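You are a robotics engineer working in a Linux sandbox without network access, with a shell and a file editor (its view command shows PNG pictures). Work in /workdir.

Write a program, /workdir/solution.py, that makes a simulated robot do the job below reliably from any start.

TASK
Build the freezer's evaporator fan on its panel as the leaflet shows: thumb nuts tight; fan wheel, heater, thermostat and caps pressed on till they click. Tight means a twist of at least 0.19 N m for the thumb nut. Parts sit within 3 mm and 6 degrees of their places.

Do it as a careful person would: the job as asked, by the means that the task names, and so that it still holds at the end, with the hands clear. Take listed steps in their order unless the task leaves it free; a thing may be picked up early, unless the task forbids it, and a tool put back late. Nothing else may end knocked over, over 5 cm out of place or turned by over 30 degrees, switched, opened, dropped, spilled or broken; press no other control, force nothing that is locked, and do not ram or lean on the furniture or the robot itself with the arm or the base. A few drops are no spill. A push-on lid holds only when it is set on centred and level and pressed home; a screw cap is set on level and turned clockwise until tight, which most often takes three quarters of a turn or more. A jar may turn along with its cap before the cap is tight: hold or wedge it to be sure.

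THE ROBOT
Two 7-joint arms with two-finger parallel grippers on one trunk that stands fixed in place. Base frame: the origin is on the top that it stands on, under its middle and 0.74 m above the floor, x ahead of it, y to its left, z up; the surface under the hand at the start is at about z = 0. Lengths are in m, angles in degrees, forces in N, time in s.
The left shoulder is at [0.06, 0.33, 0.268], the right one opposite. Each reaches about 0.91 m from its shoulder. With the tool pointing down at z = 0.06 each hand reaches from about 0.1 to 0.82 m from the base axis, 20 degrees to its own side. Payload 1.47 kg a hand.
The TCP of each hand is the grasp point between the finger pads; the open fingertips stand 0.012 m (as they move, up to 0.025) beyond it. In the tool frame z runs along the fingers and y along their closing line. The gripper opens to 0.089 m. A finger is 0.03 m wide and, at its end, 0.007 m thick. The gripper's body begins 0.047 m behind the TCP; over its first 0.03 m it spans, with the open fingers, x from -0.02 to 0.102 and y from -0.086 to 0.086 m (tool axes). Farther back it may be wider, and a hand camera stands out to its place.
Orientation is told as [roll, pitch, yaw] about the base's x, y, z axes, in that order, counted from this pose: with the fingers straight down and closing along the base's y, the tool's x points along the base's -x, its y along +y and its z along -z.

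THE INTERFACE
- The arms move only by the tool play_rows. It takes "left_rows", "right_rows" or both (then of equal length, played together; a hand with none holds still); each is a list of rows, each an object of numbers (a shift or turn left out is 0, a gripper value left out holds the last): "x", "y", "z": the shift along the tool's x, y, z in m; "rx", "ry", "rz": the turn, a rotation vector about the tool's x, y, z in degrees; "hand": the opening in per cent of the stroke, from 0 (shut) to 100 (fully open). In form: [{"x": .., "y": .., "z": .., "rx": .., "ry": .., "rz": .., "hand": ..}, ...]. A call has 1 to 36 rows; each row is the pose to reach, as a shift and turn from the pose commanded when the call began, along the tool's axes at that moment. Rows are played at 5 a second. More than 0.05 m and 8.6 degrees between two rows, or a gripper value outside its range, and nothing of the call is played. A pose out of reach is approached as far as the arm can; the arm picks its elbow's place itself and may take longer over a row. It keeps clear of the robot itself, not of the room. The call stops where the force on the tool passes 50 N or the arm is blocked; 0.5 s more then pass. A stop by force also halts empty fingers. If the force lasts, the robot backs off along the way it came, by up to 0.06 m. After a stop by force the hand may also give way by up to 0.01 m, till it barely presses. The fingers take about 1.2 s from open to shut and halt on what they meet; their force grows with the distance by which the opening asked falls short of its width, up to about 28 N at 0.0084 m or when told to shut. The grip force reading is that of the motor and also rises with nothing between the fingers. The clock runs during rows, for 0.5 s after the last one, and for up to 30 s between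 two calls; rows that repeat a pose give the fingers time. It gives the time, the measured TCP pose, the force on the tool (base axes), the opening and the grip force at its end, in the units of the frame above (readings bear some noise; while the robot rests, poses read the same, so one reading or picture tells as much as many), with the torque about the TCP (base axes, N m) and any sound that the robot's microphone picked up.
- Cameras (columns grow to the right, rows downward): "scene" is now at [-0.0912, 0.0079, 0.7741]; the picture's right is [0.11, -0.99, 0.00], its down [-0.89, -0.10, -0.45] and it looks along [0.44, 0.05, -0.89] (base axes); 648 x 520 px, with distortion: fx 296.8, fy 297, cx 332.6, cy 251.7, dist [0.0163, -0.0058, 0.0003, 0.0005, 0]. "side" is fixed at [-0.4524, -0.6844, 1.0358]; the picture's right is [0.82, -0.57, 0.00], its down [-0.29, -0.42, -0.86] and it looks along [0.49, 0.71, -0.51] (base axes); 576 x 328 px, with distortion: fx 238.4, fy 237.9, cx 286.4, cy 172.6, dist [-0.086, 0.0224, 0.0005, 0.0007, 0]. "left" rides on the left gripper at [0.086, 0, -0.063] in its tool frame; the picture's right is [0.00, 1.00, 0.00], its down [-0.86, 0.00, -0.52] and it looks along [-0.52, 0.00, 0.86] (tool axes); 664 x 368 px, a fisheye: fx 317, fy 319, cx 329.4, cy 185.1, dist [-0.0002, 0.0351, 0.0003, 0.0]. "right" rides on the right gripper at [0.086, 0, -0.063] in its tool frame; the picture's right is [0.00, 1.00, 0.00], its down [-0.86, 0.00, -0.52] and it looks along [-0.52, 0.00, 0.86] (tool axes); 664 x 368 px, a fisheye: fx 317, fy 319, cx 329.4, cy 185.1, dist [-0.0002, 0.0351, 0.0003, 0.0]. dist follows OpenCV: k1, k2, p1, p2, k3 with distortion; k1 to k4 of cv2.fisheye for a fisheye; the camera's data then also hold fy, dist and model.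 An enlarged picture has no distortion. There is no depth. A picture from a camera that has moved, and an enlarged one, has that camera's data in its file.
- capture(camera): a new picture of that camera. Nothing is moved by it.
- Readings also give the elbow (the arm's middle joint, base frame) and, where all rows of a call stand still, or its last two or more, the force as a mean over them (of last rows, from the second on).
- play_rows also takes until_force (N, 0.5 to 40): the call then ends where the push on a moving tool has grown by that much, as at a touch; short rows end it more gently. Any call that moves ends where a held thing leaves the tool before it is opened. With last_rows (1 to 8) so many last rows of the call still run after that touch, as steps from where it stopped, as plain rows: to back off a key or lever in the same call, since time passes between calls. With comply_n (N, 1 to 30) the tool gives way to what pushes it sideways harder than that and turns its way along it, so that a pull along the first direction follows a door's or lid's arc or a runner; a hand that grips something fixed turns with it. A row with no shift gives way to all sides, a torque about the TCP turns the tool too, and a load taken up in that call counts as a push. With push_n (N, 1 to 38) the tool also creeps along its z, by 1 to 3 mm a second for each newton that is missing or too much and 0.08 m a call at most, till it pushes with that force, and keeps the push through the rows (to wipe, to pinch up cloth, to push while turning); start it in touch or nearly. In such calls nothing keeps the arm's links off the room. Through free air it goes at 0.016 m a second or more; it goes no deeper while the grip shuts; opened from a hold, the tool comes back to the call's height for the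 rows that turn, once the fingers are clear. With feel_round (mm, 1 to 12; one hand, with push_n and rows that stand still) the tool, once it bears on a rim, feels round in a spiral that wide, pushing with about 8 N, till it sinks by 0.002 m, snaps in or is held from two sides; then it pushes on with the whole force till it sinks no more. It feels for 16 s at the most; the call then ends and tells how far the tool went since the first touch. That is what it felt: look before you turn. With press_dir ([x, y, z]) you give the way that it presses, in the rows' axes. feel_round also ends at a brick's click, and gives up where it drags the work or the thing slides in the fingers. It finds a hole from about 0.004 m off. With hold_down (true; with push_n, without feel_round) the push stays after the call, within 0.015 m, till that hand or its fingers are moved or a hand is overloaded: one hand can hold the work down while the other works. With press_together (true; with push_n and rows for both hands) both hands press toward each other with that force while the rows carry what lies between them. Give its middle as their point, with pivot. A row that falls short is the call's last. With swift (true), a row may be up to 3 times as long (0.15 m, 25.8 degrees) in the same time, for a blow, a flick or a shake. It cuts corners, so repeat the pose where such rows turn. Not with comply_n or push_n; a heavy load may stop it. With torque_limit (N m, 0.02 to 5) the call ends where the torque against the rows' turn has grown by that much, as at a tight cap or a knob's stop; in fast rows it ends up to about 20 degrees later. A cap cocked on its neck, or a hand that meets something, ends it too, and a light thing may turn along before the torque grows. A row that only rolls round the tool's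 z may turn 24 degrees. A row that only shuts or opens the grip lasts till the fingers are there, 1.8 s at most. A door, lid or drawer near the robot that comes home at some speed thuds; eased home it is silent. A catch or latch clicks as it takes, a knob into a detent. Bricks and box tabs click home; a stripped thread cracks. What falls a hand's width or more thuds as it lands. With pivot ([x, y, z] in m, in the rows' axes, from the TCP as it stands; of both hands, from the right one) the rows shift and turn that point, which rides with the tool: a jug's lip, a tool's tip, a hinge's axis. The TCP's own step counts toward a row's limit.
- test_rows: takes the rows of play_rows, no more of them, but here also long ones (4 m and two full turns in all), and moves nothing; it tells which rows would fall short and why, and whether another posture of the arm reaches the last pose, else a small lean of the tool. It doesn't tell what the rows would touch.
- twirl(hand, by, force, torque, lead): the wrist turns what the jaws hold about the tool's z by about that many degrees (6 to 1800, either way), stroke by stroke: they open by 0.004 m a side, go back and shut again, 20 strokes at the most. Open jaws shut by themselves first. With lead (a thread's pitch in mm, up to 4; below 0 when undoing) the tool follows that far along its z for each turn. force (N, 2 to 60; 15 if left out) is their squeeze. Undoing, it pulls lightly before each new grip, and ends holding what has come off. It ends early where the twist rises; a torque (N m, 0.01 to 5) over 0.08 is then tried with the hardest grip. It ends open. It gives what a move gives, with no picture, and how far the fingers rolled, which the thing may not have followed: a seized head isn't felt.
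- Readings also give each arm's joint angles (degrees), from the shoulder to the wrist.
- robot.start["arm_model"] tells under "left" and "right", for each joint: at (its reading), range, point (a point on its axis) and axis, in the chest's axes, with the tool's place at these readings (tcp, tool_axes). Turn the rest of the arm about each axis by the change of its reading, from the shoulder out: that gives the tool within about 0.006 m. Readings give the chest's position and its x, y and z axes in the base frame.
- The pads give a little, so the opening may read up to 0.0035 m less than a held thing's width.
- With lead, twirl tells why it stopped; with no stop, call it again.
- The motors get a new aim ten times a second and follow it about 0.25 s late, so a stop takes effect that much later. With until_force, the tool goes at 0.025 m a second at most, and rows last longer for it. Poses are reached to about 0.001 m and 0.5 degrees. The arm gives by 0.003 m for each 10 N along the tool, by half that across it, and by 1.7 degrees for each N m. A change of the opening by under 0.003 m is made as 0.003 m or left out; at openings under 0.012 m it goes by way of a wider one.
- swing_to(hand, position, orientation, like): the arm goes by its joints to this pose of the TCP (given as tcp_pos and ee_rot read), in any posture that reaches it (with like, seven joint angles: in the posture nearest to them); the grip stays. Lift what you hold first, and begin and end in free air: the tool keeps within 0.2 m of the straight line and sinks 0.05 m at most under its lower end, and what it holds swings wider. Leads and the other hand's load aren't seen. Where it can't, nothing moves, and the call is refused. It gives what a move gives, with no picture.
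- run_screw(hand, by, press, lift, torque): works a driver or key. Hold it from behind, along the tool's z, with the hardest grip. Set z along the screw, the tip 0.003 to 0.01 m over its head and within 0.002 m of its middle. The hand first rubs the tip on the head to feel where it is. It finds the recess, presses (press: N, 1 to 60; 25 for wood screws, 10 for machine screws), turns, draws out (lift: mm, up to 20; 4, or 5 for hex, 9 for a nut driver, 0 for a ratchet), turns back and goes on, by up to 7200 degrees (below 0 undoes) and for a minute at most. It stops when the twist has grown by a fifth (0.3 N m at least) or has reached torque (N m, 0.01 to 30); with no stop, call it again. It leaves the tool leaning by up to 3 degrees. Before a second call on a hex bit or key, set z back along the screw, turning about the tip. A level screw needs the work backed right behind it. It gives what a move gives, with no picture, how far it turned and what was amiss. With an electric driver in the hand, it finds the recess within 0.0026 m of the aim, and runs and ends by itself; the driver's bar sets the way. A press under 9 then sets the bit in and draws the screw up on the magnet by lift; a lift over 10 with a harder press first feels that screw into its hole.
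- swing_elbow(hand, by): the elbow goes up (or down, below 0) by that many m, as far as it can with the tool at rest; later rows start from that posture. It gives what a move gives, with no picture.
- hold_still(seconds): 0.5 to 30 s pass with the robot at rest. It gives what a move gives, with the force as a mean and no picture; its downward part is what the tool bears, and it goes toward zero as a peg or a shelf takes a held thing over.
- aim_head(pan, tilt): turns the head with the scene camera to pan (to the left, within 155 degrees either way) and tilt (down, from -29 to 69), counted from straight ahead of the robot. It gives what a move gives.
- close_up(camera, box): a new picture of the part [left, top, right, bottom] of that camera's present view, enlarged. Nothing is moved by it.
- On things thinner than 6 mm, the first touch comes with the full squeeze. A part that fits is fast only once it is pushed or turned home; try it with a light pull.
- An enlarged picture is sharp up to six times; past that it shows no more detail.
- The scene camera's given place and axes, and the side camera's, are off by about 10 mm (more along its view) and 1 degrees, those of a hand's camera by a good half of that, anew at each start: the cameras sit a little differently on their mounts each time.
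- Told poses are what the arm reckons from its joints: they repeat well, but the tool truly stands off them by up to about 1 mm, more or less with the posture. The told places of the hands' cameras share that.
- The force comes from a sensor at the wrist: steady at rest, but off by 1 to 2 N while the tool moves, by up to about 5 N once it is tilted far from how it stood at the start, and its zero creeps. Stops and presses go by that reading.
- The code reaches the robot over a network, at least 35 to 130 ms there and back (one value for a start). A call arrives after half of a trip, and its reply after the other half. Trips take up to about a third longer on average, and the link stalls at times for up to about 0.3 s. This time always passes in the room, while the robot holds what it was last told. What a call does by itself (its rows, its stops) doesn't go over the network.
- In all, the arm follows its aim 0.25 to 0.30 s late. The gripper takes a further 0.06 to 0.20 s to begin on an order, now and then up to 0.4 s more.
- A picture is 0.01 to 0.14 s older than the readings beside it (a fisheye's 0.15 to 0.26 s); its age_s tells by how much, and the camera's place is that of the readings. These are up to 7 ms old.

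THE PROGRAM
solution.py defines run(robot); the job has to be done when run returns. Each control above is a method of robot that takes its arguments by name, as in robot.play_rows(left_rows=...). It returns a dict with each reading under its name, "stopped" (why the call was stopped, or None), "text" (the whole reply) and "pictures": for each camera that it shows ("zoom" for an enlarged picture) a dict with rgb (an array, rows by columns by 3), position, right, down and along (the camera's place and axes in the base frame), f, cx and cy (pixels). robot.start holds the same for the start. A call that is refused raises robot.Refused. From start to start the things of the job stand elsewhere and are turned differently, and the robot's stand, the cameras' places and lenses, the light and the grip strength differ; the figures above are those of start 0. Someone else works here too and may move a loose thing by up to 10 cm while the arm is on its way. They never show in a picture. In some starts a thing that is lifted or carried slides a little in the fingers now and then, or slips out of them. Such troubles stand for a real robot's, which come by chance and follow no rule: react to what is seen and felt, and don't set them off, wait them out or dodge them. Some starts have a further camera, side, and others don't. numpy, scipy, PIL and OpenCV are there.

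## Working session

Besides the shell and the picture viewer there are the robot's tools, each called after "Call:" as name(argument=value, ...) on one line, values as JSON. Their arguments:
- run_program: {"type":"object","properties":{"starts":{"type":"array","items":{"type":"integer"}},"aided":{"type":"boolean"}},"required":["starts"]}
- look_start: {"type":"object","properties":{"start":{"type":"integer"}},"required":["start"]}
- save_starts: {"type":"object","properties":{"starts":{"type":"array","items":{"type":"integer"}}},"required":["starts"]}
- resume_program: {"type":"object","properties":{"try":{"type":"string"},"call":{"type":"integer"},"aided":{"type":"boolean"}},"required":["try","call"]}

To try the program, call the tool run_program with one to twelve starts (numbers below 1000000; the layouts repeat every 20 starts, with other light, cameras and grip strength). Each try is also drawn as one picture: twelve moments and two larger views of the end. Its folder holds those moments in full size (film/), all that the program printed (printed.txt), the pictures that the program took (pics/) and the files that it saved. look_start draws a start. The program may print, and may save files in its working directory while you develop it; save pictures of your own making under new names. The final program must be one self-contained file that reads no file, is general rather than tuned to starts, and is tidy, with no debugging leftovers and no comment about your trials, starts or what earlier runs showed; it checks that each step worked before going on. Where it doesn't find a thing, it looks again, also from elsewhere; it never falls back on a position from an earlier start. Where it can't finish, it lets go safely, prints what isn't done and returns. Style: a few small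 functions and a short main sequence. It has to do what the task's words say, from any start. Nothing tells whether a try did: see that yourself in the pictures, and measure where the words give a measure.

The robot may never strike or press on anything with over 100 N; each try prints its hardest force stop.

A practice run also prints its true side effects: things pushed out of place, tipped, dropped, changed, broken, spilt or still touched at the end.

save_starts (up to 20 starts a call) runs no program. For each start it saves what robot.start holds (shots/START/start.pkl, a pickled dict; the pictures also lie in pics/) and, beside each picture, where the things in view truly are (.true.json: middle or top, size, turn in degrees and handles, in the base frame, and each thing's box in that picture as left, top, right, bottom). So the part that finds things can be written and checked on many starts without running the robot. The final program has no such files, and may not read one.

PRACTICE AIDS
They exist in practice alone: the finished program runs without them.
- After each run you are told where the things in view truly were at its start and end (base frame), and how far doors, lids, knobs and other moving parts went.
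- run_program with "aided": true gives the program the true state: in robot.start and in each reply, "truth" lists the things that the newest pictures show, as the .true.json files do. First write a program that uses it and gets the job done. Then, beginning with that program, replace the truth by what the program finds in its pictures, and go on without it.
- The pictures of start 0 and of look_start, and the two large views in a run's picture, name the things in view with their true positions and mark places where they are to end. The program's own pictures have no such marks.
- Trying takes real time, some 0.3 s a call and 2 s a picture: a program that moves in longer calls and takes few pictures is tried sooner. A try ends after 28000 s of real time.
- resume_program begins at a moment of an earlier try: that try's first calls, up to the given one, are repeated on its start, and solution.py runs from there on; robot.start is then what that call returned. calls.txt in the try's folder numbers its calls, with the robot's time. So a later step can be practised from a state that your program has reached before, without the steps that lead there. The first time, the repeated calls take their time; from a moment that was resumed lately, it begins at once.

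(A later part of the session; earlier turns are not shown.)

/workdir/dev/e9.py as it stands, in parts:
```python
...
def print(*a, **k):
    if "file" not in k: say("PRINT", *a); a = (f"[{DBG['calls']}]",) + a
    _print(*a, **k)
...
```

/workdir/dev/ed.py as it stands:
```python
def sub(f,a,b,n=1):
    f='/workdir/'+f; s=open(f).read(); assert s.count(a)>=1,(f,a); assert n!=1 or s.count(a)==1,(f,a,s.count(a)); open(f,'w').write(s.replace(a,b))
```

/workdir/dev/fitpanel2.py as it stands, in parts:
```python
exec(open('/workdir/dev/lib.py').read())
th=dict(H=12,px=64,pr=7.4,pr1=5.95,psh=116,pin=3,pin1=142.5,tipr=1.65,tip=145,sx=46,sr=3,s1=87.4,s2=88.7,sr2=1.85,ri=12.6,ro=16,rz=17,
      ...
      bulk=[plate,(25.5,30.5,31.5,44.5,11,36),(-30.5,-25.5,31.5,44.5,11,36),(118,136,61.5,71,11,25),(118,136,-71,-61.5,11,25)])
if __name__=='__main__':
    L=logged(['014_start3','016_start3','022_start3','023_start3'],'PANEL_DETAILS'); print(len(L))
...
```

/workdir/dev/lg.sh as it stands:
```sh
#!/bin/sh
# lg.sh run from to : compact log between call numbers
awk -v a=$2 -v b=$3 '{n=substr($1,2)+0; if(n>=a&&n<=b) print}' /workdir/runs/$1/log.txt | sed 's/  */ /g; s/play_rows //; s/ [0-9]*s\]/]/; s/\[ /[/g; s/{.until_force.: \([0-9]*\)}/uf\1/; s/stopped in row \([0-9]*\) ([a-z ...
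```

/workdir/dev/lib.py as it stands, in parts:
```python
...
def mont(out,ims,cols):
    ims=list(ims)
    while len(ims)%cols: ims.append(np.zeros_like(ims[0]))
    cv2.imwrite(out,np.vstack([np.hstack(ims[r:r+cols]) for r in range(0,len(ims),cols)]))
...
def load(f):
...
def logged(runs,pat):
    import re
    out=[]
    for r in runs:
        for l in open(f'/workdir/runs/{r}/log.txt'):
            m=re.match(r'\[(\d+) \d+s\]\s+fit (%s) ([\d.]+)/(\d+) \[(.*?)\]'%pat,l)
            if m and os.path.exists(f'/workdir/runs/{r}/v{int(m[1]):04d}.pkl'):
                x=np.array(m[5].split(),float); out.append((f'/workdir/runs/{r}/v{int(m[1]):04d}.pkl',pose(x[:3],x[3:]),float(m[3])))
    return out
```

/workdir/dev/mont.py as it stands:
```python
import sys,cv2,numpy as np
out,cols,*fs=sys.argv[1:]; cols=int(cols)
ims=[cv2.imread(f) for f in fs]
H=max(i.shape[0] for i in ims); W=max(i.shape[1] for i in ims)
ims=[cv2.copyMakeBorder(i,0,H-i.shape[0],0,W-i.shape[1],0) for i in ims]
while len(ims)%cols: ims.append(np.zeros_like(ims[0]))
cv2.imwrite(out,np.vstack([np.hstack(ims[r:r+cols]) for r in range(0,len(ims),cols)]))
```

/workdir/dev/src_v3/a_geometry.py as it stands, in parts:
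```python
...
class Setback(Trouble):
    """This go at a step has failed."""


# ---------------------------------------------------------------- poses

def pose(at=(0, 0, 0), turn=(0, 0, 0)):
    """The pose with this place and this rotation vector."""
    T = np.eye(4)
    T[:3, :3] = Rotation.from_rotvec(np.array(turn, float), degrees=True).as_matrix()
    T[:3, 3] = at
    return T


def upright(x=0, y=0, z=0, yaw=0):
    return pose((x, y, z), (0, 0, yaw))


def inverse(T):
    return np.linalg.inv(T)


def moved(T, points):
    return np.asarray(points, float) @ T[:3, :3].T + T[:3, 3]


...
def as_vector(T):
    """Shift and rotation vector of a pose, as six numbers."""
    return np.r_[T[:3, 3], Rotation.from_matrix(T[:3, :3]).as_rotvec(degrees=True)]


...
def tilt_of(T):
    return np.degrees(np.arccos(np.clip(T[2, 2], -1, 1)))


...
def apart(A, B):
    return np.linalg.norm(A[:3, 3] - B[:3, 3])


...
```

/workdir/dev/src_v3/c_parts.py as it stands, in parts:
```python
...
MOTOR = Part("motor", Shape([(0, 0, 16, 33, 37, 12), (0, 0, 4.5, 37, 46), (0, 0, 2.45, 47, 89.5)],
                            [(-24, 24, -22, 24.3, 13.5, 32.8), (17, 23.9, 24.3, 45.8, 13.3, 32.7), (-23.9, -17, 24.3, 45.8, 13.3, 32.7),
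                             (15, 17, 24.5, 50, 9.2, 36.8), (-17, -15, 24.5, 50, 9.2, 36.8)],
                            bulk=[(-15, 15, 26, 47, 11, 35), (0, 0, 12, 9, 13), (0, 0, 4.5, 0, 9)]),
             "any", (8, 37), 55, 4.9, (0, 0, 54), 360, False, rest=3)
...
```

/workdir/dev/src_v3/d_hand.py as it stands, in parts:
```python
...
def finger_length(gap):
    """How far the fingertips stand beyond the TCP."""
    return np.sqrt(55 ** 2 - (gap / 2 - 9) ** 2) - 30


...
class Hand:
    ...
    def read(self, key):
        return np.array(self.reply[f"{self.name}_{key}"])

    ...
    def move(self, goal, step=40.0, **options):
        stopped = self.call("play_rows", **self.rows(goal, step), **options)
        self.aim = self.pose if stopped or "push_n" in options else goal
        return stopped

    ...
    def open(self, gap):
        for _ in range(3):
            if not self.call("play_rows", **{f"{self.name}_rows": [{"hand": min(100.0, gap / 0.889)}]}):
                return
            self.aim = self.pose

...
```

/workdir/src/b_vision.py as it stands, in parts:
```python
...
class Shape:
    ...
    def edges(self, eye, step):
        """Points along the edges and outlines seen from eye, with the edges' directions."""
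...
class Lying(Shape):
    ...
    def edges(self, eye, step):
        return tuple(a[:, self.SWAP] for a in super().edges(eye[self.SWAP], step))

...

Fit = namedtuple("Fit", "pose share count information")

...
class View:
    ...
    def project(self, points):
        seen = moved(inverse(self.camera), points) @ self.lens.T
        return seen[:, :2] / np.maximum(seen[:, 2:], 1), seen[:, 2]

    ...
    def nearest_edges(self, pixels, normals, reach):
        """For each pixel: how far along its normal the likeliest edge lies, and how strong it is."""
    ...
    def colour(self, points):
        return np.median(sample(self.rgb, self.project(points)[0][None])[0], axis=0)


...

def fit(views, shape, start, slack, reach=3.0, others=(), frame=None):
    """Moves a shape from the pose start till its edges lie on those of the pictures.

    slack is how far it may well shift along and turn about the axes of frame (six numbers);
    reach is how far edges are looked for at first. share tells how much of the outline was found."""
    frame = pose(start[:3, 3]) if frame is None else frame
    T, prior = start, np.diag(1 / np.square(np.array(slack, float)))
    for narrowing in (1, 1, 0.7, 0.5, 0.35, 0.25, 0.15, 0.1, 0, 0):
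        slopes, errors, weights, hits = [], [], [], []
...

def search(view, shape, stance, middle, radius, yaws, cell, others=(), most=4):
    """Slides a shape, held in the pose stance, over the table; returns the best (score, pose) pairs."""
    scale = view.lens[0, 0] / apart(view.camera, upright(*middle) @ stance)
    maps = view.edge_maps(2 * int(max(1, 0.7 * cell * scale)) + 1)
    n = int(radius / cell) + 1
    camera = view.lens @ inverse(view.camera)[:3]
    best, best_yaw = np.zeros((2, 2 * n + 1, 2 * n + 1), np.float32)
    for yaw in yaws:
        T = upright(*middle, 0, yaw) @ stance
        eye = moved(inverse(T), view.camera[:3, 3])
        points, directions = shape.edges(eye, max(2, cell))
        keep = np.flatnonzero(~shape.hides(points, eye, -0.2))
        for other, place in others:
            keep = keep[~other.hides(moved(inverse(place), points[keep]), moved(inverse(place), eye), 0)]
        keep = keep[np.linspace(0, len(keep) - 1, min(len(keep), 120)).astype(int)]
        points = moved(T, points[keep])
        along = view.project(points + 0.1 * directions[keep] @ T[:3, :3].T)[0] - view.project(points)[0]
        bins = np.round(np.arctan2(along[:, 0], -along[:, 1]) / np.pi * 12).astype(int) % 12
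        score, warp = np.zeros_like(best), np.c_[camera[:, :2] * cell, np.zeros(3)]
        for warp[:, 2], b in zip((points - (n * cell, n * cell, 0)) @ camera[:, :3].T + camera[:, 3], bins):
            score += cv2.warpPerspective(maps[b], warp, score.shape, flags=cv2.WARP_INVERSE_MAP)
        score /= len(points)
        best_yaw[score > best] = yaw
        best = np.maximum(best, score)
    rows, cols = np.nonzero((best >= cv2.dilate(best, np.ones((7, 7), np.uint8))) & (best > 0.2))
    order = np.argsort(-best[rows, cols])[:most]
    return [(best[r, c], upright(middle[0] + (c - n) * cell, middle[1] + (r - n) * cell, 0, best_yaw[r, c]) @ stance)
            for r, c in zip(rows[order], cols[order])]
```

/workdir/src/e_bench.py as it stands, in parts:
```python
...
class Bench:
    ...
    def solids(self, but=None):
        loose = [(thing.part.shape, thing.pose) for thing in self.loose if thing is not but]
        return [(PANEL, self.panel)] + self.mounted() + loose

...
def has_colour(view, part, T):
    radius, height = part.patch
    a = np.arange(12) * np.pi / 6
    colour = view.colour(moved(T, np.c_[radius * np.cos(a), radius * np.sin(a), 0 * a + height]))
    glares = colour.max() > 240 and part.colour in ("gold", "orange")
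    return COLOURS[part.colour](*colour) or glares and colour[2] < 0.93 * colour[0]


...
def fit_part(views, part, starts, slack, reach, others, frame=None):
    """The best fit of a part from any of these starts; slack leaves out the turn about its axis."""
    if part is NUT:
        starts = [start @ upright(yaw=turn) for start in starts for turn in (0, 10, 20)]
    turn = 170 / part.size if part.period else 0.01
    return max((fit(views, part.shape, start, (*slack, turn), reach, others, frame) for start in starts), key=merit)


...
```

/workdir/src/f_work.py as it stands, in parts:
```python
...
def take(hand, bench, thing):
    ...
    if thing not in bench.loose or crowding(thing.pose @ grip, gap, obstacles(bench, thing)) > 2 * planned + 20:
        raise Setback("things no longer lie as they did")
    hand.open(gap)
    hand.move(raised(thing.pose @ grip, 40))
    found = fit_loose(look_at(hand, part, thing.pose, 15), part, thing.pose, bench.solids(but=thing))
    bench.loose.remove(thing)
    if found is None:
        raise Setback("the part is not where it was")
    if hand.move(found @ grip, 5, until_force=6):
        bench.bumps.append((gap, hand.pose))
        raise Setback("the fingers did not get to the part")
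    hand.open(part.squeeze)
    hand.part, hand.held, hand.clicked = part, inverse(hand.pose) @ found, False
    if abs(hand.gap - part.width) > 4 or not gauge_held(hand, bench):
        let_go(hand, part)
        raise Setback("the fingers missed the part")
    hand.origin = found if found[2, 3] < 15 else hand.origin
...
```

```bash
cd /workdir; dev/lg.sh 029_start18 382 392 150; echo ...; dev/lg.sh 029_start16 393 403 150;  echo ...; dev/lg.sh 029_start14 440 468 150; echo ...; dev/lg.sh 029_start15 464 470 150; echo ...; dev/lg.sh 029_start16 630 636 150; echo ...; dev/lg.sh 029_start21 380 386 150; echo ...; dev/lg.sh 029_start17 342 348 150
python3 dev/mont.py viz/a.jpg 3 runs/029_start18/v0392.jpg runs/029_start16/v0403.jpg runs/029_start13/v0382.jpg runs/029_start14/v0445.jpg runs/029_start19/v0678.jpg runs/029_start19/v0684.jpg || ls runs/029_start14/v044* runs/029_start18/v039*
```

```text
[382] swing_to [412.9 -330. 437. ] [-0.3, 50.0, 179.7] F [-0.1, -0.4, 0.5] gap 22.7 [0 -60 0 150 0 40 0]
[383] swing_to [119.6 56.9 245.1] [0.1, 0.0, -127.5] F [-0.3, -0.5, 0.8] gap 22.7 [80 -16 1 130 0 65 28]
[385] fit thermostat 0.79/320 [119.72 57.02 210.96 -0.03 -0.02 142.5 ] d [0.03 0.12 0.08 0.14 -0.14 0. ]
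[386] fit P 0.79/271 [286.03 6.14 -1.01 0.28 -0.44 152.56] d [-0.11 0.05 0.23 -0.07 0.03 0.03]
[387] [120.3 57.8 83. ] [-0.1, 0.1, -127.5] F [0.1, -0.5, 0.8] gap 22.7 
[388] fit thermostat 0.77/317 [120.32 57.93 48.72 0.28 -0.09 142.5 ] d [-0.04 -0.11 -0.14 -0.08 0.11 0. ]
[389] fit P 0.90/111 [285.97 5.99 -0.27 0.32 -0.32 152.39] d [-0.07 -0.15 0.74 -0.08 0.05 -0.17]
[390] uf6 [120.4 57.6 60.7] [-0.1, 0.1, -127.5] F [0.0, -0.3, 0.6] gap 22.7 
[391] fit thermostat 0.79/317 [120.44 57.79 26.48 0.38 -0.21 142.5 ] d [0.02 0.06 0.05 0.11 0.04 0. ]
[392] fit P 0.89/65 [286.2 5.88 -0.62 0.25 -0.31 152.53] d [0.24 -0.11 -0.34 -0.02 -0.05 0.14]
[392] fit P 0.10/120 [180.19 -77.99 -0.17 -0.04 -0.08 85.11] d [-0.24 -0. 0.06 0.01 -0. -0.04]
[392] fit P 0.11/149 [183.12 -55.75 2.18 0.16 -0.2 89.84] d [0.1 0.07 0.11 0.04 -0.01 0.03]
[392] fit P 0.22/119 [205.35 18.6 -1.29 -0.14 0.57 -83.08] d [0.01 0.39 -0.05 0.04 0.08 -0.06]
[392] fit P 0.09/137 [145.87 -36.9 1.79 0. 0.11 61.9 ] d [0.03 -0.28 -0.16 -0.09 -0.1 -0.31]
[392] HEIGHT thermostat 12.99
[392] PRINT thermostat: the panel is not where it was
...
[393] [373.6 -129.3 245.5] [0.0, 0.0, -90.0] F [-0.2, -0.2, 0.4] gap 22.8 
[394] swing_to [195.3 -0.5 244.9] [0.0, -0.2, -26.3] F [0.4, 0.2, 0.1] gap 22.8 [67 -23 1 136 0 66 -86]
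[396] fit thermostat 0.77/325 [199.95 -2.53 210.4 -0.23 -0.27 63.7 ] d [0.05 -0.03 -0.06 -0.07 -0.05 -0. ]
[397] fit P 0.75/352 [367.69 39.89 -0.1 -0.17 0.05 -176.08] d [-0.16 -0.18 -0.08 -0.11 0.12 -0.01]
[398] [194.7 -0. 83.2] [-0.1, 0.3, -26.0] F [0.1, 0.1, 0.0] gap 22.8 
[399] fit thermostat 0.78/325 [199.09 -1.96 48.6 0.17 0.15 64. ] d [0.03 -0.03 -0.06 -0.02 0.04 0. ]
[400] fit P 0.90/107 [368.25 39.05 -0.47 -0.17 0.01 -176.32] d [0.56 -0.84 -0.37 -0.02 0. -0.24]
[401] uf6 [195. 0.6 60.5] [-0.2, 0.3, -26.5] F [0.2, 0.3, 0.0] gap 22.8 
[402] fit thermostat 0.84/327 [199.43 -1.48 25.73 0.27 0.41 63.5 ] d [0.08 -0.03 -0.17 0.04 0.21 -0. ]
[403] fit P 0.78/74 [368.23 38.74 -0.32 -0.26 -0.08 -176.38] d [-0.02 -0.31 0.15 -0.06 0.06 -0.06]
[403] fit P 0.79/78 [368.59 38.53 -0.7 -0.13 -0.44 -176.39] d [-0.27 -0.01 0.15 -0.04 0.07 -0.03]
[403] fit P 0.22/69 [380.46 -30.18 0.37 0. 0.26 161.65] d [0.13 -0.07 0.04 -0.01 0. -0.03]
[403] fit P 0.06/156 [335.66 -51.04 -0.84 0.07 0.01 134.47] d [-0.05 -0.01 0.06 0. 0.01 0.02]
[403] fit P 0.10/69 [340.08 -74.87 0.25 0.01 0.01 27.44] d [-0.01 0.01 -0.02 -0. 0. 0.02]
[403] HEIGHT thermostat 12.87
[403] PRINT thermostat: the panel is not where it was
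...
[440] [251.5 -306.3 71.1] [0.1, 0.1, 90.1] F [-0.6, -0.3, 0.4] gap 25.3 
[441] fit grommet 1.00/298 [250.79 -306.42 3.64 -0.01 0.01 0. ] d [-0.33 0.3 0.14 -0.01 0.01 -0. ]
[442] uf6 [251.1 -306.3 31. ] [0.1, 0.0, 90.1] F [-0.3, 0.1, -0.1] gap 25.3 
[443] [251. -306.3 31. ] [0.1, 0.1, 90.1] F [-0.3, 0.0, 0.1] gap 13.6 
[444] fit grommet 0.34/279 [249.94 -305.16 3.12 -0.43 0.04 0. ] d [-0.86 1.25 -0.52 -0.42 0.03 0. ]
[445] [251.1 -306.3 30.9] [0.1, 0.0, 90.1] F [-0.4, 0.4, 0.1] gap 22.0 
[446] [251. -306. 55.8] [0.0, 0.0, 90.1] F [-0.4, -0.4, -0.3] gap 22.0 
[446] PRINT grommet: the fingers missed the part
[447] [251.2 -306.1 245.3] [0.0, 0.0, 90.1] F [-0.7, -0.2, -0.1] gap 22.0 
[448] NEW grommet 1.00/47 [251.4 -310.6 3.8] [140. 57. 49.] 79.0
[449] [251.2 -306. 245.2] [0.1, 0.0, 90.1] F [-0.7, -0.1, -0.2] gap 24.9 
[450] swing_to [350.9 -394.6 359.6] [-35.8, -54.5, 30.3] F [-0.5, 0.2, 0.2] gap 24.9 [2 -60 0 150 157 -30 3]
[451] swing_to [431.2 -348.6 511.1] [-103.6, -53.9, 106.7] F [0.1, -0.2, 0.7] gap 24.9 [0 -60 0 150 145 9 0]
[452] swing_to [433.3 -331.2 537.1] [-93.1, -9.7, 107.1] F [-0.4, -0.1, 0.4] gap 24.9 [-1 -60 0 150 101 17 0]
[453] swing_to [433. -320.1 529.2] [-73.8, 37.3, 115.3] F [0.0, -0.1, 0.7] gap 24.9 [0 -60 0 150 50 20 0]
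[454] swing_to [412.7 -330.5 436.9] [-0.2, 50.0, 179.8] F [-0.2, 0.0, 0.3] gap 24.9 [0 -60 0 150 0 40 0]
[455] swing_to [370.6 125. 244.3] [-0.3, 0.1, -141.9] F [0.0, -0.1, -0.3] gap 24.9 [53 15 3 96 0 70 18]
[457] fit P 0.77/481 [304.63 65.77 -0.31 -0.11 -0.24 178.06] d [0.46 0.36 0.27 0.11 -0.14 0.03]
[458] [370.3 126.7 196.3] [-0.3, 0.1, -141.9] F [-0.2, -0.1, 0.6] gap 24.9 
[459] uf5 [370.7 126.7 167.7] [-0.3, 0.1, -141.9] F [-0.5, 0.0, -0.2] gap 24.9 
[460] fit P 0.84/344 [305.04 65.04 0.05 -0.14 -0.29 178.05] d [0.42 -0.73 0.37 0.03 -0.02 -0.01]
[461] fit grommet 0.26/240 [371.15 126.33 119.65 2.61 2.25 -141.92] d [0.16 -0.11 3.29 2.08 -1.23 -0. ]
[461] fit grommet 0.44/254 [370.13 127.68 119.76 -5.98 20.46 -140.67] d [-0.86 1.24 -11.6 3.67 2.12 -0. ]
[461] SEATED grommet none
[462] [370.8 126.7 167.8] [-0.3, 0.1, -141.9] F [-0.6, -0.2, -0.2] gap 7.9 
[463] uf6 [370.7 125.9 164.3] [-0.3, 0.1, -141.9] F [0.1, -0.2, 0.2] gap 7.9 
[464] uf14 [371. 125.9 147.6] [-0.3, 0.1, -141.9] F [-0.4, 0.1, 0.4] gap 7.9 
[465] [370.7 125.4 171. ] [-0.3, 0.1, -141.9] F [-0.4, 0.2, -0.6] gap 7.9 
[466] [370.6 125.4 170.9] [-0.3, 0.1, -141.9] F [-0.3, 0.2, -0.6] gap 22.0 
[467] fit P 0.85/369 [304.73 65.07 0.12 -0.16 -0.26 178.06] d [-0.31 0.03 0.07 -0.02 -0.01 0.01]
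[468] fit grommet 0.23/237 [370.05 126.16 118.78 -0.82 -2.35 -141.93] d [-0.61 -0.36 2.36 -2.06 0.11 -0. ]
[468] fit grommet 0.41/236 [374.02 127.5 146.16 6.88 -28.24 -139.46] d [3.36 0.98 14.74 -28.34 -19.35 0.4 ]
[468] SEATED grommet none
[468] PRINT grommet: the part is not on its seat
...
[464] [270.8 -298.2 70.4] [-0.1, 0.0, 75.1] F [0.0, -0.3, 0.5] gap 24.5 
[465] fit grommet 1.00/297 [270.8 -297.99 3.6 0. 0.06 0. ] d [-0.27 0.67 0.01 0. 0.06 -0. ]
[466] uf6 [271.1 -297.4 30.1] [0.0, 0.0, 75.1] F [0.2, -0.6, 0.5] gap 24.5 
[467] [271.1 -297.4 30.1] [0.0, 0.0, 75.1] F [0.3, -0.2, 1.0] gap 13.3 
[468] fit grommet 0.39/230 [271.62 -296.57 2.76 0.73 -0.06 0. ] d [0.82 1.42 -0.84 0.73 -0.12 -0. ]
[469] [271.1 -297.4 30.1] [0.0, 0.0, 75.1] F [0.1, -0.3, 0.3] gap 21.6 
[470] [271. -298. 55.4] [-0.1, 0.0, 75.2] F [-0.1, 0.0, 0.6] gap 21.6 
[470] PRINT grommet: the fingers missed the part
...
[630] [298.8 -375. 70.9] [0.1, -0.1, 104.8] F [0.2, 0.3, 0.8] gap 24.7 
[631] fit grommet 1.00/294 [298.7 -375.23 4.05 -0.02 0.02 0. ] d [-0.23 -0.14 0.22 -0.02 0.02 -0. ]
[632] uf6 [299.4 -375.5 31.5] [0.1, -0.1, 104.8] F [0.3, 0.2, 0.8] gap 24.7 
[633] [298.7 -375.1 31.4] [0.1, -0.1, 104.8] F [0.3, 0.2, 0.5] gap 13.9 
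[634] fit grommet 0.39/234 [298. -374.41 3.33 -0.63 -0.15 0. ] d [-0.7 0.83 -0.72 -0.61 -0.17 0. ]
[635] [298.6 -375.1 31.3] [0.1, -0.1, 104.8] F [0.3, 0.2, 0.5] gap 21.6 
[636] [298.6 -375.2 55.8] [0.1, -0.1, 104.8] F [0.4, 0.2, 0.3] gap 21.6 
[636] PRINT grommet: the fingers missed the part
...
[380] [373.9 -341. 245.3] [0.0, 0.0, 90.1] F [-0.5, -0.1, -0.4] gap 31.9 
[381] [372.9 -339.5 78.6] [0.0, 0.0, 90.1] F [-0.4, -0.1, -0.4] gap 31.9 
[382] fit thermostat 0.95/332 [373.65 -340.06 5.51 -0.03 -0.04 -0. ] d [-0.1 -0.14 1.57 -0.03 -0.03 0. ]
[383] uf6 [373.7 -340.1 39.9] [0.0, 0.0, 90.1] F [-0.3, 0.0, -0.3] gap 31.9 
[384] [373.7 -340.1 39.9] [0.0, 0.0, 90.1] F [-0.4, -0.1, -0.3] gap 0.0 
[385] [373.7 -340.1 39.8] [0.0, 0.0, 90.1] F [-0.5, -0.1, -0.3] gap 28.8 
[386] [372.9 -339.8 64.8] [0.0, 0.0, 90.1] F [-0.2, 0.0, -0.7] gap 28.8 
[386] PRINT thermostat: the fingers missed the part
...
[342] swing_to [270.2 -163.1 244.5] [0.0, -0.3, -120.1] F [-0.1, -1.5, 0.4] gap 88.8 [39 -42 0 149 0 73 -21]
[345] [270.6 -163.5 244.7] [-0.1, -0.2, -120.2] F [0.0, -1.5, 0.4] gap 32.8 
[346] [269.9 -164.1 88.7] [0.0, 0.0, -120.2] F [0.1, -1.4, 0.4] gap 32.8 
[347] fit fan wheel 0.88/484 [270.01 -164.07 4.06 -0.09 0.02 -0.33] d [0.09 -0.16 -0.24 -0.09 0.01 -0.1 ]
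[348] uf6 [270.3 -164.1 58.6] [0.1, 0.0, -120.2] F [0.3, -1.1, 1.1] gap 32.8 r9 TOUCH
[348] PRINT fan wheel: the fingers did not get to the part
runs/029_start14/v0441.jpg
runs/029_start14/v0441.pkl
runs/029_start14/v0444.jpg
runs/029_start14/v0444.pkl
runs/029_start14/v0448.jpg
runs/029_start14/v0448.pkl
runs/029_start18/v0391.jpg
runs/029_start18/v0391.pkl
runs/029_start18/v0392.jpg
runs/029_start18/v0392.pkl[ WARN:0@0.014] global loadsave.cpp:275 findDecoder imread_('runs/029_start14/v0445.jpg'): can't open/read file: check file path/integrity
Traceback (most recent call last):
  File "/workdir/dev/mont.py", line 4, in <module>
    H=max(i.shape[0] for i in ims); W=max(i.shape[1] for i in ims)
  File "/workdir/dev/mont.py", line 4, in <genexpr>
    H=max(i.shape[0] for i in ims); W=max(i.shape[1] for i in ims)
          ^^^^^^^
AttributeError: 'NoneType' object has no attribute 'shape'
```

```bash
cd /workdir; python3 dev/mont.py viz/a.jpg 3 runs/029_start18/v0392.jpg runs/029_start16/v0403.jpg runs/029_start14/v0444.jpg runs/029_start15/v0468.jpg runs/029_start19/v0678.jpg runs/029_start19/v0684.jpg runs/029_start22/v0503.jpg runs/029_start22/v0507.jpg runs/029_start17/v0347.jpg; python3 -c "
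import cv2;i=cv2.imread('viz/a.jpg');cv2.imwrite('viz/a.jpg',cv2.resize(i,None,fx=.75,fy=.75,interpolation=cv2.INTER_AREA))"
```

```text
(no output)
```

View /workdir/viz/a.jpg

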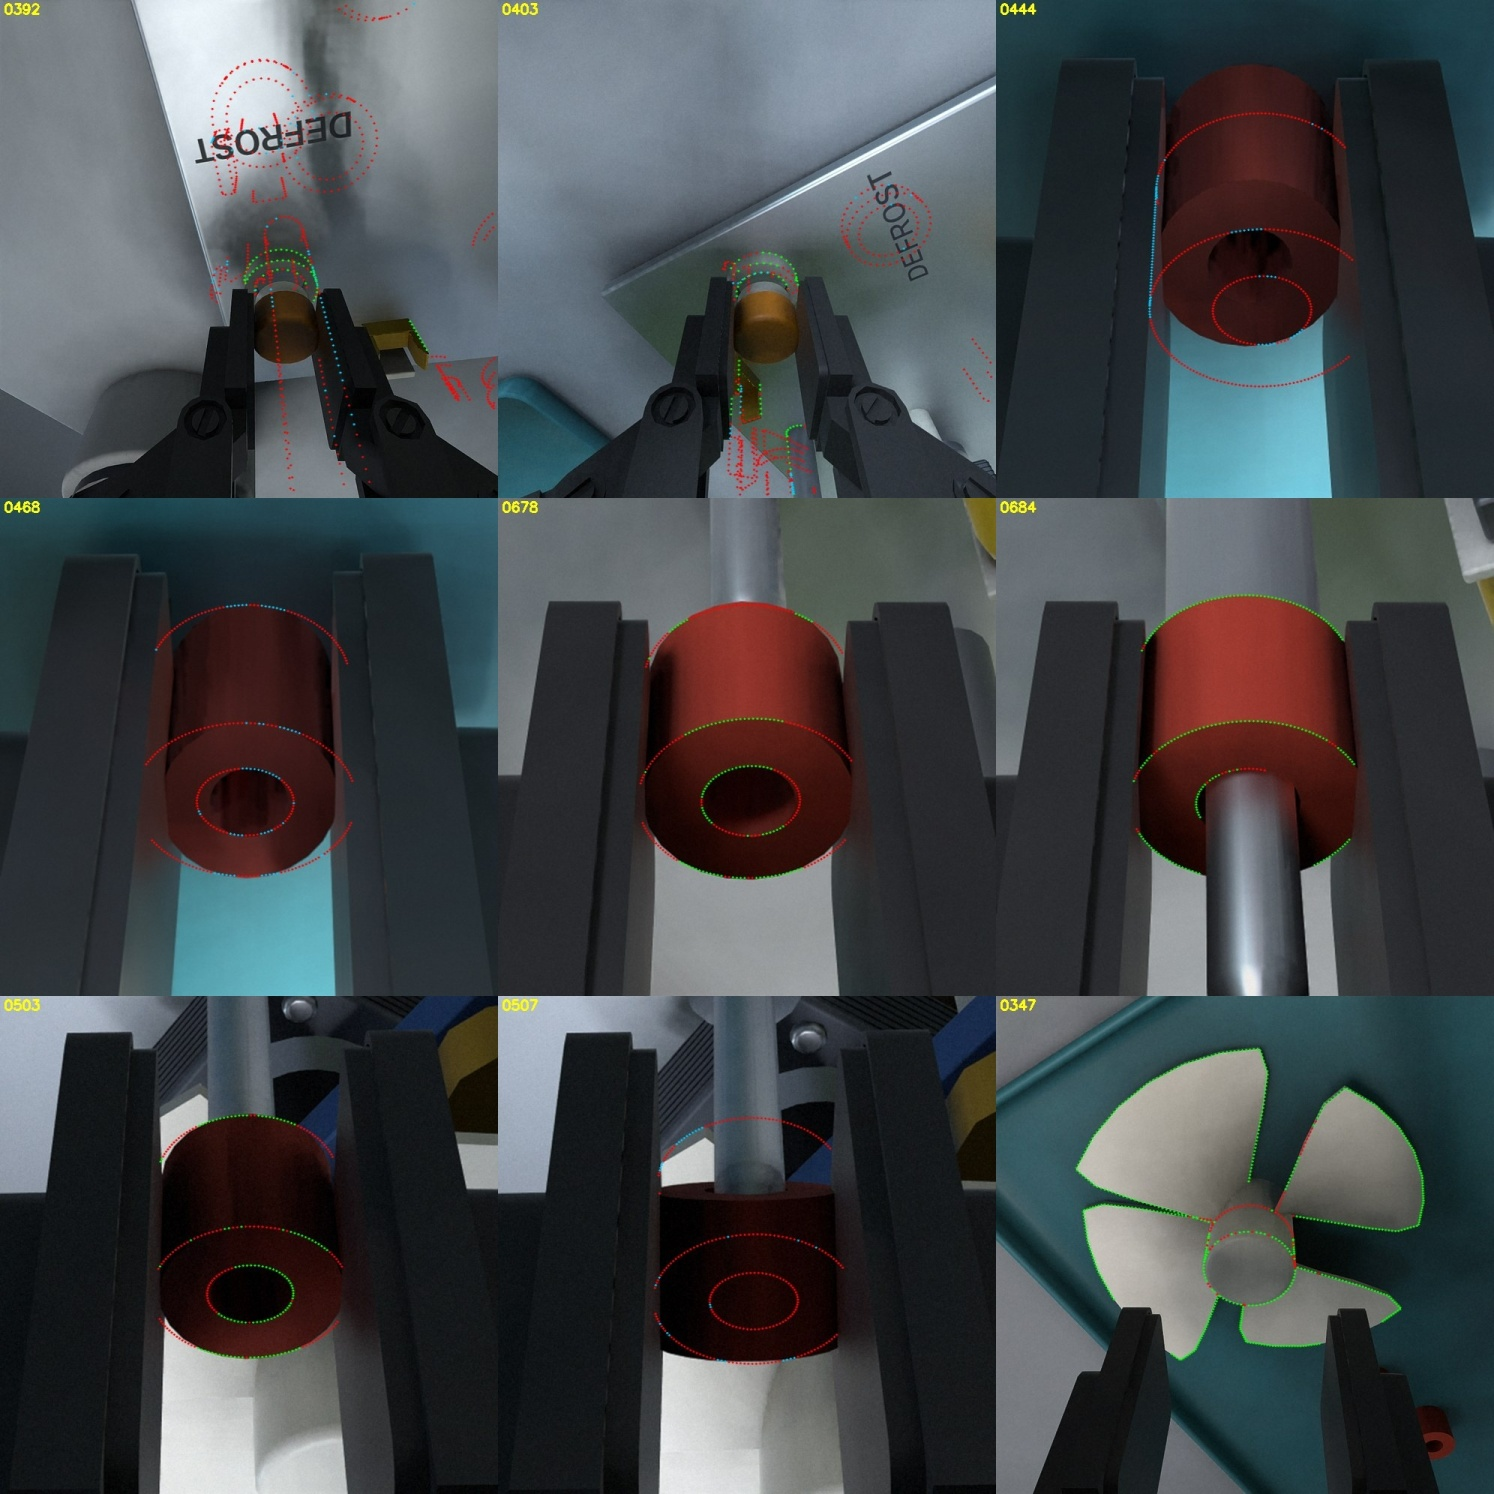

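```bash
cd /workdir; cat > dev/squash.py <<'E'
exec(open('dev/lib.py').read())
import re
def fit9(v,shape,start,frame,slack,reach=1.5,others=()):
    tot=np.zeros(9); prior=np.diag(1/np.square(np.array(slack,float)))
    for nar in (1,1,1,.7,.5,.35,.25,.15,.1,0,0,0):
        T=frame@pose(tot[:3],tot[3:6])@np.diag([*(1+tot[6:]/100),1])@inverse(frame)@start
        scale=v.lens[0,0]/apart(v.camera,T); P,px,n=v.edges(shape,T,6/scale,others)
        span=max(2.5,reach*scale*nar); off,st=v.nearest_edges(px,n,span)
        pull=np.array([((v.project(P+.01*a)[0]-px)*n).sum(1)/.01 for a in frame[:3,:3].T]).T; L=moved(inverse(frame),P)
        J=np.c_[pull,np.radians(np.cross(L,pull)),pull*L/100]; w=np.minimum(st/8,1)/(1+(off/(.35*span))**2)/(.6*span)**2
        H=J.T@(J*w[:,None])+prior; tot=tot+np.linalg.solve(H,J.T@(w*off)-prior@tot)
    return tot,((st>0)&(abs(off)<max(1.3,.3*scale))).mean(),np.sqrt(np.diag(np.linalg.inv(H)))
if __name__=='__main__':
  for r in sorted(glob.glob('runs/029_*')):
    L=open(r+'/log.txt').read().split('\n')
    for i,l in enumerate(L):
        m=re.match(r'\[(\d+) \d+s\]\s+fit (grommet|bush) ',l)
        if m and 'play_rows' in L[i-1] and 'until_force' in L[i-2] and 'fit' in L[i-3] and 'until' not in L[i-1]:
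            v=load(f'{r}/v{int(m[1]):04d}.pkl')
            if not v.hand['part']: continue
            T=v.held[0][1]
            if T[2,3]>10: continue
            frame=v.tool.copy(); frame[:3,3]=moved(T,(0,0,0))
            best=max((fit9(v,v.hand['part'].shape,frame@pose((dx,0,0))@inverse(frame)@T,frame,(3,1,.05,.3,.3,.01,5,15,5)) for dx in (0,-3,3)),key=lambda f:f[1])
            print(r[9:],m[1],m[2],'gap',round(v.gap,1),best[0][[0,1,6,7,8]],round(best[1],2))
E
python3 dev/squash.py
```

```text
start13 93 bush gap 22.7 [ 0.65 -0.47  0.45 -3.31  3.14] 0.95
start13 155 bush gap 22.7 [-0.01  0.03  0.04 -3.39  0.08] 0.92
start13 539 grommet gap 15.1 [-0.45  0.22 -0.14 -6.06  0.32] 0.92
start13 575 grommet gap 15.1 [-0.14  0.09 -0.15 -5.55  0.62] 0.93
start13 606 grommet gap 15.1 [-0.1   0.16  0.61 -5.04  0.66] 0.9
start14 93 bush gap 23.1 [-0.46 -0.33  0.43 -2.29  1.08] 0.9
start14 155 bush gap 23.1 [ 0.04  0.26  0.13 -3.31  0.94] 0.94
start14 444 grommet gap 13.6 [  0.86   0.08  -0.12 -20.97   1.28] 0.8
start14 483 grommet gap 14.3 [ 1.19 -0.11  0.32 -2.82  0.35] 0.92
start14 528 grommet gap 15.2 [ 0.09 -0.38 -0.28 -5.26 -0.38] 0.96
start14 564 grommet gap 14.3 [-0.1  -0.15  0.71 -2.66 -0.03] 0.89
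start14 595 grommet gap 14.3 [ 0.01 -0.11  0.23 -2.53  2.34] 0.95
start15 93 bush gap 23.1 [-0.33  0.75  0.33 -2.28  1.3 ] 0.99
start15 165 bush gap 23.1 [-0.4   0.63  0.17 -3.06  0.91] 0.98
start15 432 grommet gap 14.8 [ 0.06  0.28  0.29 -5.82  0.81] 0.96
start15 468 grommet gap 13.3 [ -0.74  -0.14   2.08 -22.47  -2.22] 0.87
start15 481 grommet gap 14.5 [-0.33  0.49  0.56 -3.74 -0.41] 0.93
start15 522 grommet gap 14.8 [ 0.    0.57 -0.43 -7.88  0.37] 0.86
start15 558 grommet gap 15.1 [ 0.08 -0.1   0.11 -5.1   1.06] 0.97
start16 93 bush gap 23.3 [-0.57 -0.17  0.46 -2.37  1.24] 0.95
start16 164 bush gap 23.3 [-0.12 -0.45  0.38 -3.29 -0.13] 0.94
start16 552 grommet gap 14.9 [-0.21 -0.45  0.16 -6.67  0.79] 0.97
start16 598 grommet gap 14.9 [-0.19  0.58 -0.14 -3.62  1.02] 0.94
start16 634 grommet gap 13.9 [ -0.32   0.15  -0.07 -21.     0.41] 0.96
start16 647 grommet gap 14.9 [-0.27  0.36  0.2  -4.16  0.55] 0.92
start16 678 grommet gap 15.1 [ 0.02  0.37 -0.33 -5.23  0.61] 0.96
start17 93 bush gap 23.1 [-0.16 -0.1   0.35 -2.4   0.79] 0.93
start17 155 bush gap 23.1 [ 0.11  0.26  0.34 -3.21  1.12] 0.93
start17 465 grommet gap 15.1 [-0.43 -0.28  0.27 -4.04  0.31] 0.87
start17 496 grommet gap 14.7 [-0.59 -0.07  0.25 -3.08  0.5 ] 0.93
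start17 532 grommet gap 14.5 [ 0.27  0.11  0.17 -3.    0.61] 0.95
start17 573 grommet gap 15.1 [-0.12  0.43  0.28 -4.9   0.78] 0.91
start18 93 bush gap 23.2 [ 0.26  0.24 -0.3  -3.29  0.37] 0.91
start18 155 bush gap 23.2 [ 0.17  0.2   0.31 -3.1   0.31] 0.92
start19 93 bush gap 22.8 [-0.26 -0.36 -0.06 -2.59  0.8 ] 0.96
start19 156 bush gap 23.2 [-0.28 -0.34  0.42 -3.11  0.51] 0.93
start19 571 grommet gap 14.4 [-1.28  0.21  0.44 -2.66  1.07] 0.87
start19 603 grommet gap 14.8 [ 0.46  0.4  -0.11 -7.94  0.77] 0.98
start19 635 grommet gap 14.8 [-0.44 -0.18  0.56 -9.35  0.81] 0.96
start19 667 grommet gap 14.8 [-1.11  0.16  1.45 -6.68 -7.41] 0.82
start21 93 bush gap 23.2 [-0.33  0.24  0.22 -3.86  0.4 ] 0.96
start21 160 bush gap 23.2 [-0.46 -0.12  0.4  -3.27  0.18] 0.92
start21 465 grommet gap 14.9 [ 0.69  0.38 -0.77 -5.56 -0.27] 0.96
start21 501 grommet gap 14.4 [ 2.7   0.14  0.12 -3.51  0.48] 0.94
start21 536 grommet gap 14.4 [-0.39  0.26  0.28 -2.63  0.96] 0.89
start21 567 grommet gap 14.9 [ 0.16  0.54 -0.07 -7.39  0.81] 0.93
start22 99 bush gap 22.8 [-0.09  0.09  0.37 -3.68  0.62] 0.91
start22 176 bush gap 23.2 [ 0.06 -0.18 -0.35 -3.68 -0.24] 0.97
start22 492 grommet gap 14.8 [-0.01 -0.08  0.21 -7.2   0.5 ] 0.86
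start22 560 grommet gap 14.8 [-0.09  0.47  0.67 -7.44  1.18] 0.93
start22 603 grommet gap 14.4 [ 2.6   0.34  0.85 -9.82  1.75] 0.89
start27 93 bush gap 23.2 [-0.21 -0.03  0.23 -1.98  0.47] 0.97
start28 93 bush gap 23.0 [ 0.07  0.28 -0.43 -3.04  0.96] 0.94
start28 155 bush gap 23.0 [-0.39  0.24  0.6  -2.77  0.54] 0.99
start28 435 grommet gap 14.8 [ 0.09 -0.01 -0.57 -3.9   0.11] 0.96
start28 476 grommet gap 14.4 [-0.09  0.54 -0.18 -2.2   1.5 ] 0.93
start28 517 grommet gap 14.8 [-0.2   0.31 -0.35 -3.3   0.67] 0.96
start28 558 grommet gap 14.8 [-0.6   0.37  0.63 -3.56  0.94] 0.85
start31 93 bush gap 23.2 [-0.21 -0.12  0.02 -2.16  0.48] 0.9
start31 154 bush gap 23.2 [-0.47 -0.15  0.3  -2.85  0.11] 0.92
start31 437 grommet gap 14.7 [ 0.17  0.3   0.18 -5.68  2.53] 0.96
start31 468 grommet gap 15.2 [-0.19  0.18  0.65 -5.38  0.98] 0.98
start31 523 grommet gap 15.2 [-0.17  0.26 -0.08 -5.23  0.69] 0.96
start31 564 grommet gap 15.2 [-0.6   0.25  0.26 -4.47  1.17] 0.87
```

```bash
cd /workdir; grep -h "no longer" runs/029_*/printed.txt | head -0; python3 - <<'E'
exec(open('dev/lib.py').read())
import re
for r in sorted(glob.glob('runs/029_*')):
    for l in open(r+'/printed.txt'):
        m=re.match(r'\[(\d+)\] (.*): things no longer',l)
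        if m:
            v=load(f'{r}/v{int(m[1]):04d}.pkl'); b=v.bench
            th=min(b.loose,key=lambda t:np.hypot(*(t.pose[:2,3]-v.tool[:2,3])))
            f=fit_part([v],th.part,[th.pose],(3,3,1.5,.1,.1),3,b.solids(but=th)); rr,h=th.part.patch; a=np.arange(12)*np.pi/6
            print(r,m[1],th.part.name,th.pose[:3,3].round(),round(f.share,2),f.count,v.colour(moved(f.pose,np.c_[rr*np.cos(a),rr*np.sin(a),0*a+h])),has_colour(v,th.part,f.pose))
E
```

```text
runs/029_start17 227 thumb nut [226. 484.   5.] 0.93 46 [141.55 103.7   31.08] True
runs/029_start19 235 thumb nut [218. 544.   3.] 0.0 0 [227.14 175.96  59.35] True
runs/029_start19 238 thumb nut [218. 544.   3.] 0.0 0 [208.76 162.7   55.36] True
runs/029_start19 290 thumb nut [218. 544.   3.] 0.85 65 [203.16 156.    50.1 ] True
runs/029_start22 256 thumb nut [250. 420.   4.] 0.93 46 [99.23 79.39 25.54] True
runs/029_start31 216 thumb nut [206. 426.   4.] 0.94 47 [95.7  78.97 23.3 ] True
```

```bash
cd /workdir; ls runs/029_start27/v01[3-7]*.jpg | tr '\n' ' '; python3 - <<'E'
exec(open('dev/lib.py').read())
ims=[]
for f in ('runs/029_start27/v0129.pkl','runs/029_start27/v0138.pkl'):
    v=load(f); p=v.project(np.array([[372,306,30.]]))[0][0].astype(int); x,y=np.clip(p,110,554)
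    ims.append(cv2.resize(v.rgb[y-110:y+110,x-110:x+110,::-1].astype(np.uint8),None,fx=3,fy=3,interpolation=cv2.INTER_CUBIC))
mont('viz/a.jpg',ims,2)
v=load('runs/029_start27/v0138.pkl')
for z in (7,10,13,16):
    f=fit([v],MOTOR.shape,upright(362,304,z,-85),(3,3,3,5,5,3),4); print(as_vector(f.pose),round(tilt_of(f.pose),1),f.share,f.count)
E
```

```text
runs/029_start27/v0132.jpg runs/029_start27/v0135.jpg runs/029_start27/v0138.jpg runs/029_start27/v0142.jpg runs/029_start27/v0145.jpg runs/029_start27/v0146.jpg runs/029_start27/v0149.jpg runs/029_start27/v0151.jpg runs/029_start27/v0153.jpg runs/029_start27/v0155.jpg runs/029_start27/v0157.jpg runs/029_start27/v0160.jpg runs/029_start27/v0162.jpg runs/029_start27/v0164.jpg runs/029_start27/v0166.jpg runs/029_start27/v0168.jpg runs/029_start27/v0170.jpg runs/029_start27/v0172.jpg [356.19 305.53  10.98  -3.55   5.69 -86.37] 6.1 0.7377622377622378 286
[356.17 305.43  11.4   -3.56   5.75 -86.38] 6.1 0.7307692307692307 286
[356.17 305.34  11.82  -3.54   5.79 -86.41] 6.2 0.7237762237762237 286
[356.2  305.24  12.29  -3.5    5.8  -86.47] 6.1 0.7132867132867133 286
```

View /workdir/viz/a.jpg

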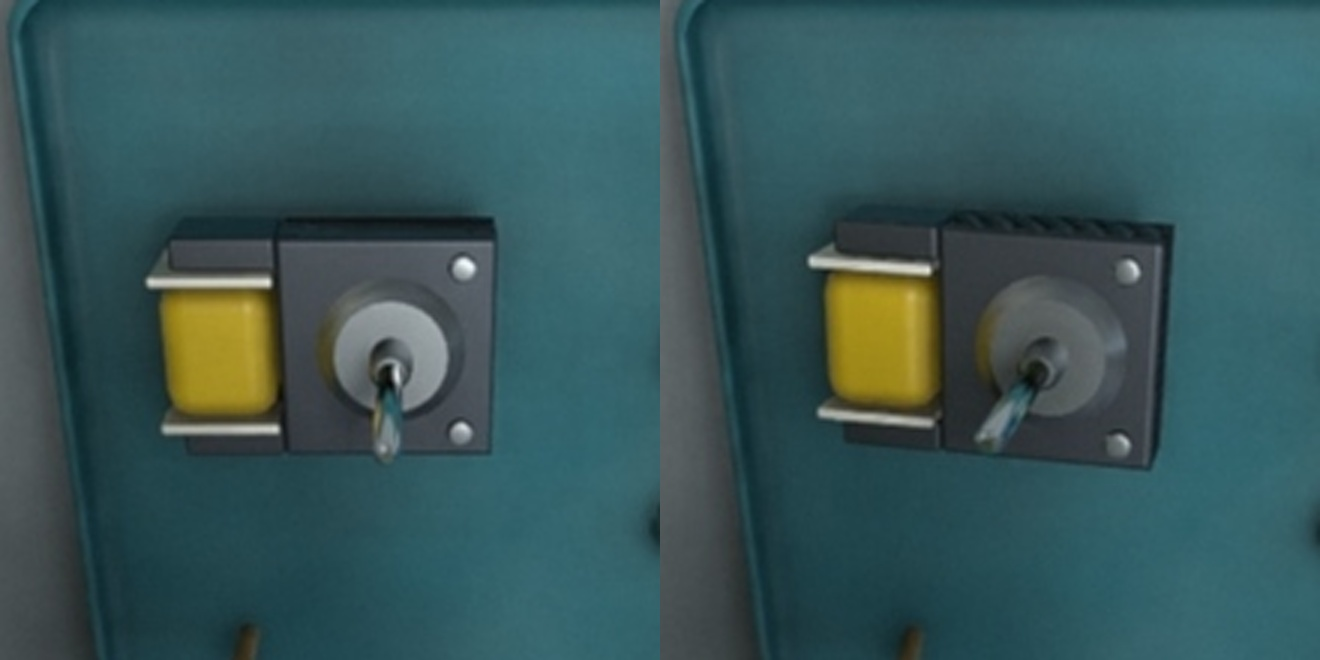

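```bash
cd /workdir; grep -h "NEW fan wheel" runs/029_start17/log.txt; grep -h "NEW thermostat" runs/029_start21/log.txt; cp -r src dev/src_v4; python3 - <<'E'
exec(open('dev/ed.py').read())
# ---- geometry
sub('src/a_geometry.py','''    """This go at a step has failed."""
''','''    """This go at a step has failed."""


class Slip(Setback):
    """The part has left the fingers."""
''')
# ---- vision
sub('src/b_vision.py','"pose share count information"','"pose share count"')
s=open('src/b_vision.py').read()
a=s.index('def fit(views'); b=s.index('def search(')
s=s[:a]+'''def fit(views, shape, start, slack, reach=3.0, others=(), frame=None, give=0.01):
    """Moves a shape from the pose start till its edges lie on those of the pictures.

    slack is how far it may well shift along and turn about the axes of frame (six numbers), give by how
    many per cent it may be squashed along that frame's y, and reach how far edges are looked for at first.
    share tells how much of the outline was found."""
    frame = pose(start[:3, 3]) if frame is None else frame
    change, prior = np.zeros(7), np.diag(1 / np.square([*slack, give]))
    for narrowing in (1, 1, 0.7, 0.5, 0.35, 0.25, 0.15, 0.1, 0, 0):
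        T = frame @ pose(change[:3], change[3:6]) @ np.diag([1, 1 + change[6] / 100, 1, 1]) @ inverse(frame) @ start
        slopes, errors, weights, hits = [], [], [], []
        for view in views:
            scale = view.lens[0, 0] / apart(view.camera, T)
            points, pixels, normals = view.edges(shape, T, 6 / scale, others)
            if len(points) < 4:
                continue
            span = max(2.5, reach * scale * narrowing)
            offset, strength = view.nearest_edges(pixels, normals, span)
            shifts = [((view.project(points + 0.01 * axis)[0] - pixels) * normals).sum(1) / 0.01 for axis in frame[:3, :3].T]
            pull, local = np.array(shifts).T, moved(inverse(frame), points)
            slopes.append(np.c_[pull, np.radians(np.cross(local, pull)), pull[:, 1] * local[:, 1] / 100])
            errors.append(offset)
            weights.append(np.minimum(strength / 8, 1) / (1 + (offset / (0.35 * span)) ** 2) / (0.6 * span) ** 2)
            hits.append((strength > 0) & (np.abs(offset) < max(1.3, 0.3 * scale)))
        if not slopes:
            return Fit(start, 0.0, 0)
        J, e, w, hit = np.vstack(slopes), np.concatenate(errors), np.concatenate(weights), np.concatenate(hits)
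        change += np.linalg.solve(J.T @ (J * w[:, None]) + prior, J.T @ (w * e) - prior @ change)
        change[6] = np.clip(change[6], -40, 5)
    return Fit(frame @ pose(change[:3], change[3:6]) @ inverse(frame) @ start, float(hit.mean()), len(hit))


'''+s[b:]
open('src/b_vision.py','w').write(s)
E
cat > dev/sq2.py <<'E'
exec(open('dev/lib.py').read())
import re
# every held picture of rubber: fit with give, pose in the tool frame
for r in sorted(glob.glob('runs/029_start1[459]'))+['runs/029_start22']:
    L=open(r+'/log.txt').read().split('\n'); last=None; seen=set()
    for i,l in enumerate(L):
        m=re.match(r'\[(\d+) \d+s\]\s+fit (grommet|bush) ([\d.]+)',l)
        if '=====' in l: last=None
        if m and m[1] not in seen:
            seen.add(m[1]); v=load(f'{r}/v{int(m[1]):04d}.pkl'); part=v.hand['part']
            if not part: last=None; continue
            if last is None: last=v.hand['held']; print('\n',r[9:],m[1],m[2],end=' ')
            tips=upright(z=finger_length(part.width)-5)
            f=fit([v],part.shape,v.tool@last,(2,.7,2,.5,2,.01),2,v.bench.solids(),v.tool@tips,12)
            last=inverse(v.tool)@f.pose
            print(f'{m[3]}>{f.share:.2f}',np.round(last[:3,3],1),end=' ')
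E
python3 dev/sq2.py | sed 's/  */ /g; s/\[ /[/g'
```

```text
[13 37s] NEW fan wheel 0.94/196 [ 270.5 -163.8    4.1] [243. 236. 227.] 101.0
[350 890s] NEW fan wheel 0.94/199 [ 292.4 -184.6    4.4] [166. 164. 156.] 90.0
[13 35s] NEW thermostat 0.87/46 [ 374.6 -341.2    4. ] [122.  68.  18.] 83.0
[388 966s] NEW thermostat 0.87/47 [ 466.1 -318.7    3.9] [159.  90.  24.] 79.0

 start14 93 bush 0.86>0.91 [0.8 0.1 30. ] Traceback (most recent call last):
  File "/workdir/dev/sq2.py", line 10, in <module>
    seen.add(m[1]); v=load(f'{r}/v{int(m[1]):04d}.pkl'); part=v.hand['part']
                      ~~~~^^^^^^^^^^^^^^^^^^^^^^^^^^^^^
  File "<string>", line 53, in load
  File "<string>", line 5, in _unpack
  File "<string>", line 3, in _unpack
TypeError: Fit.__new__() takes 4 positional arguments but 5 were given
```

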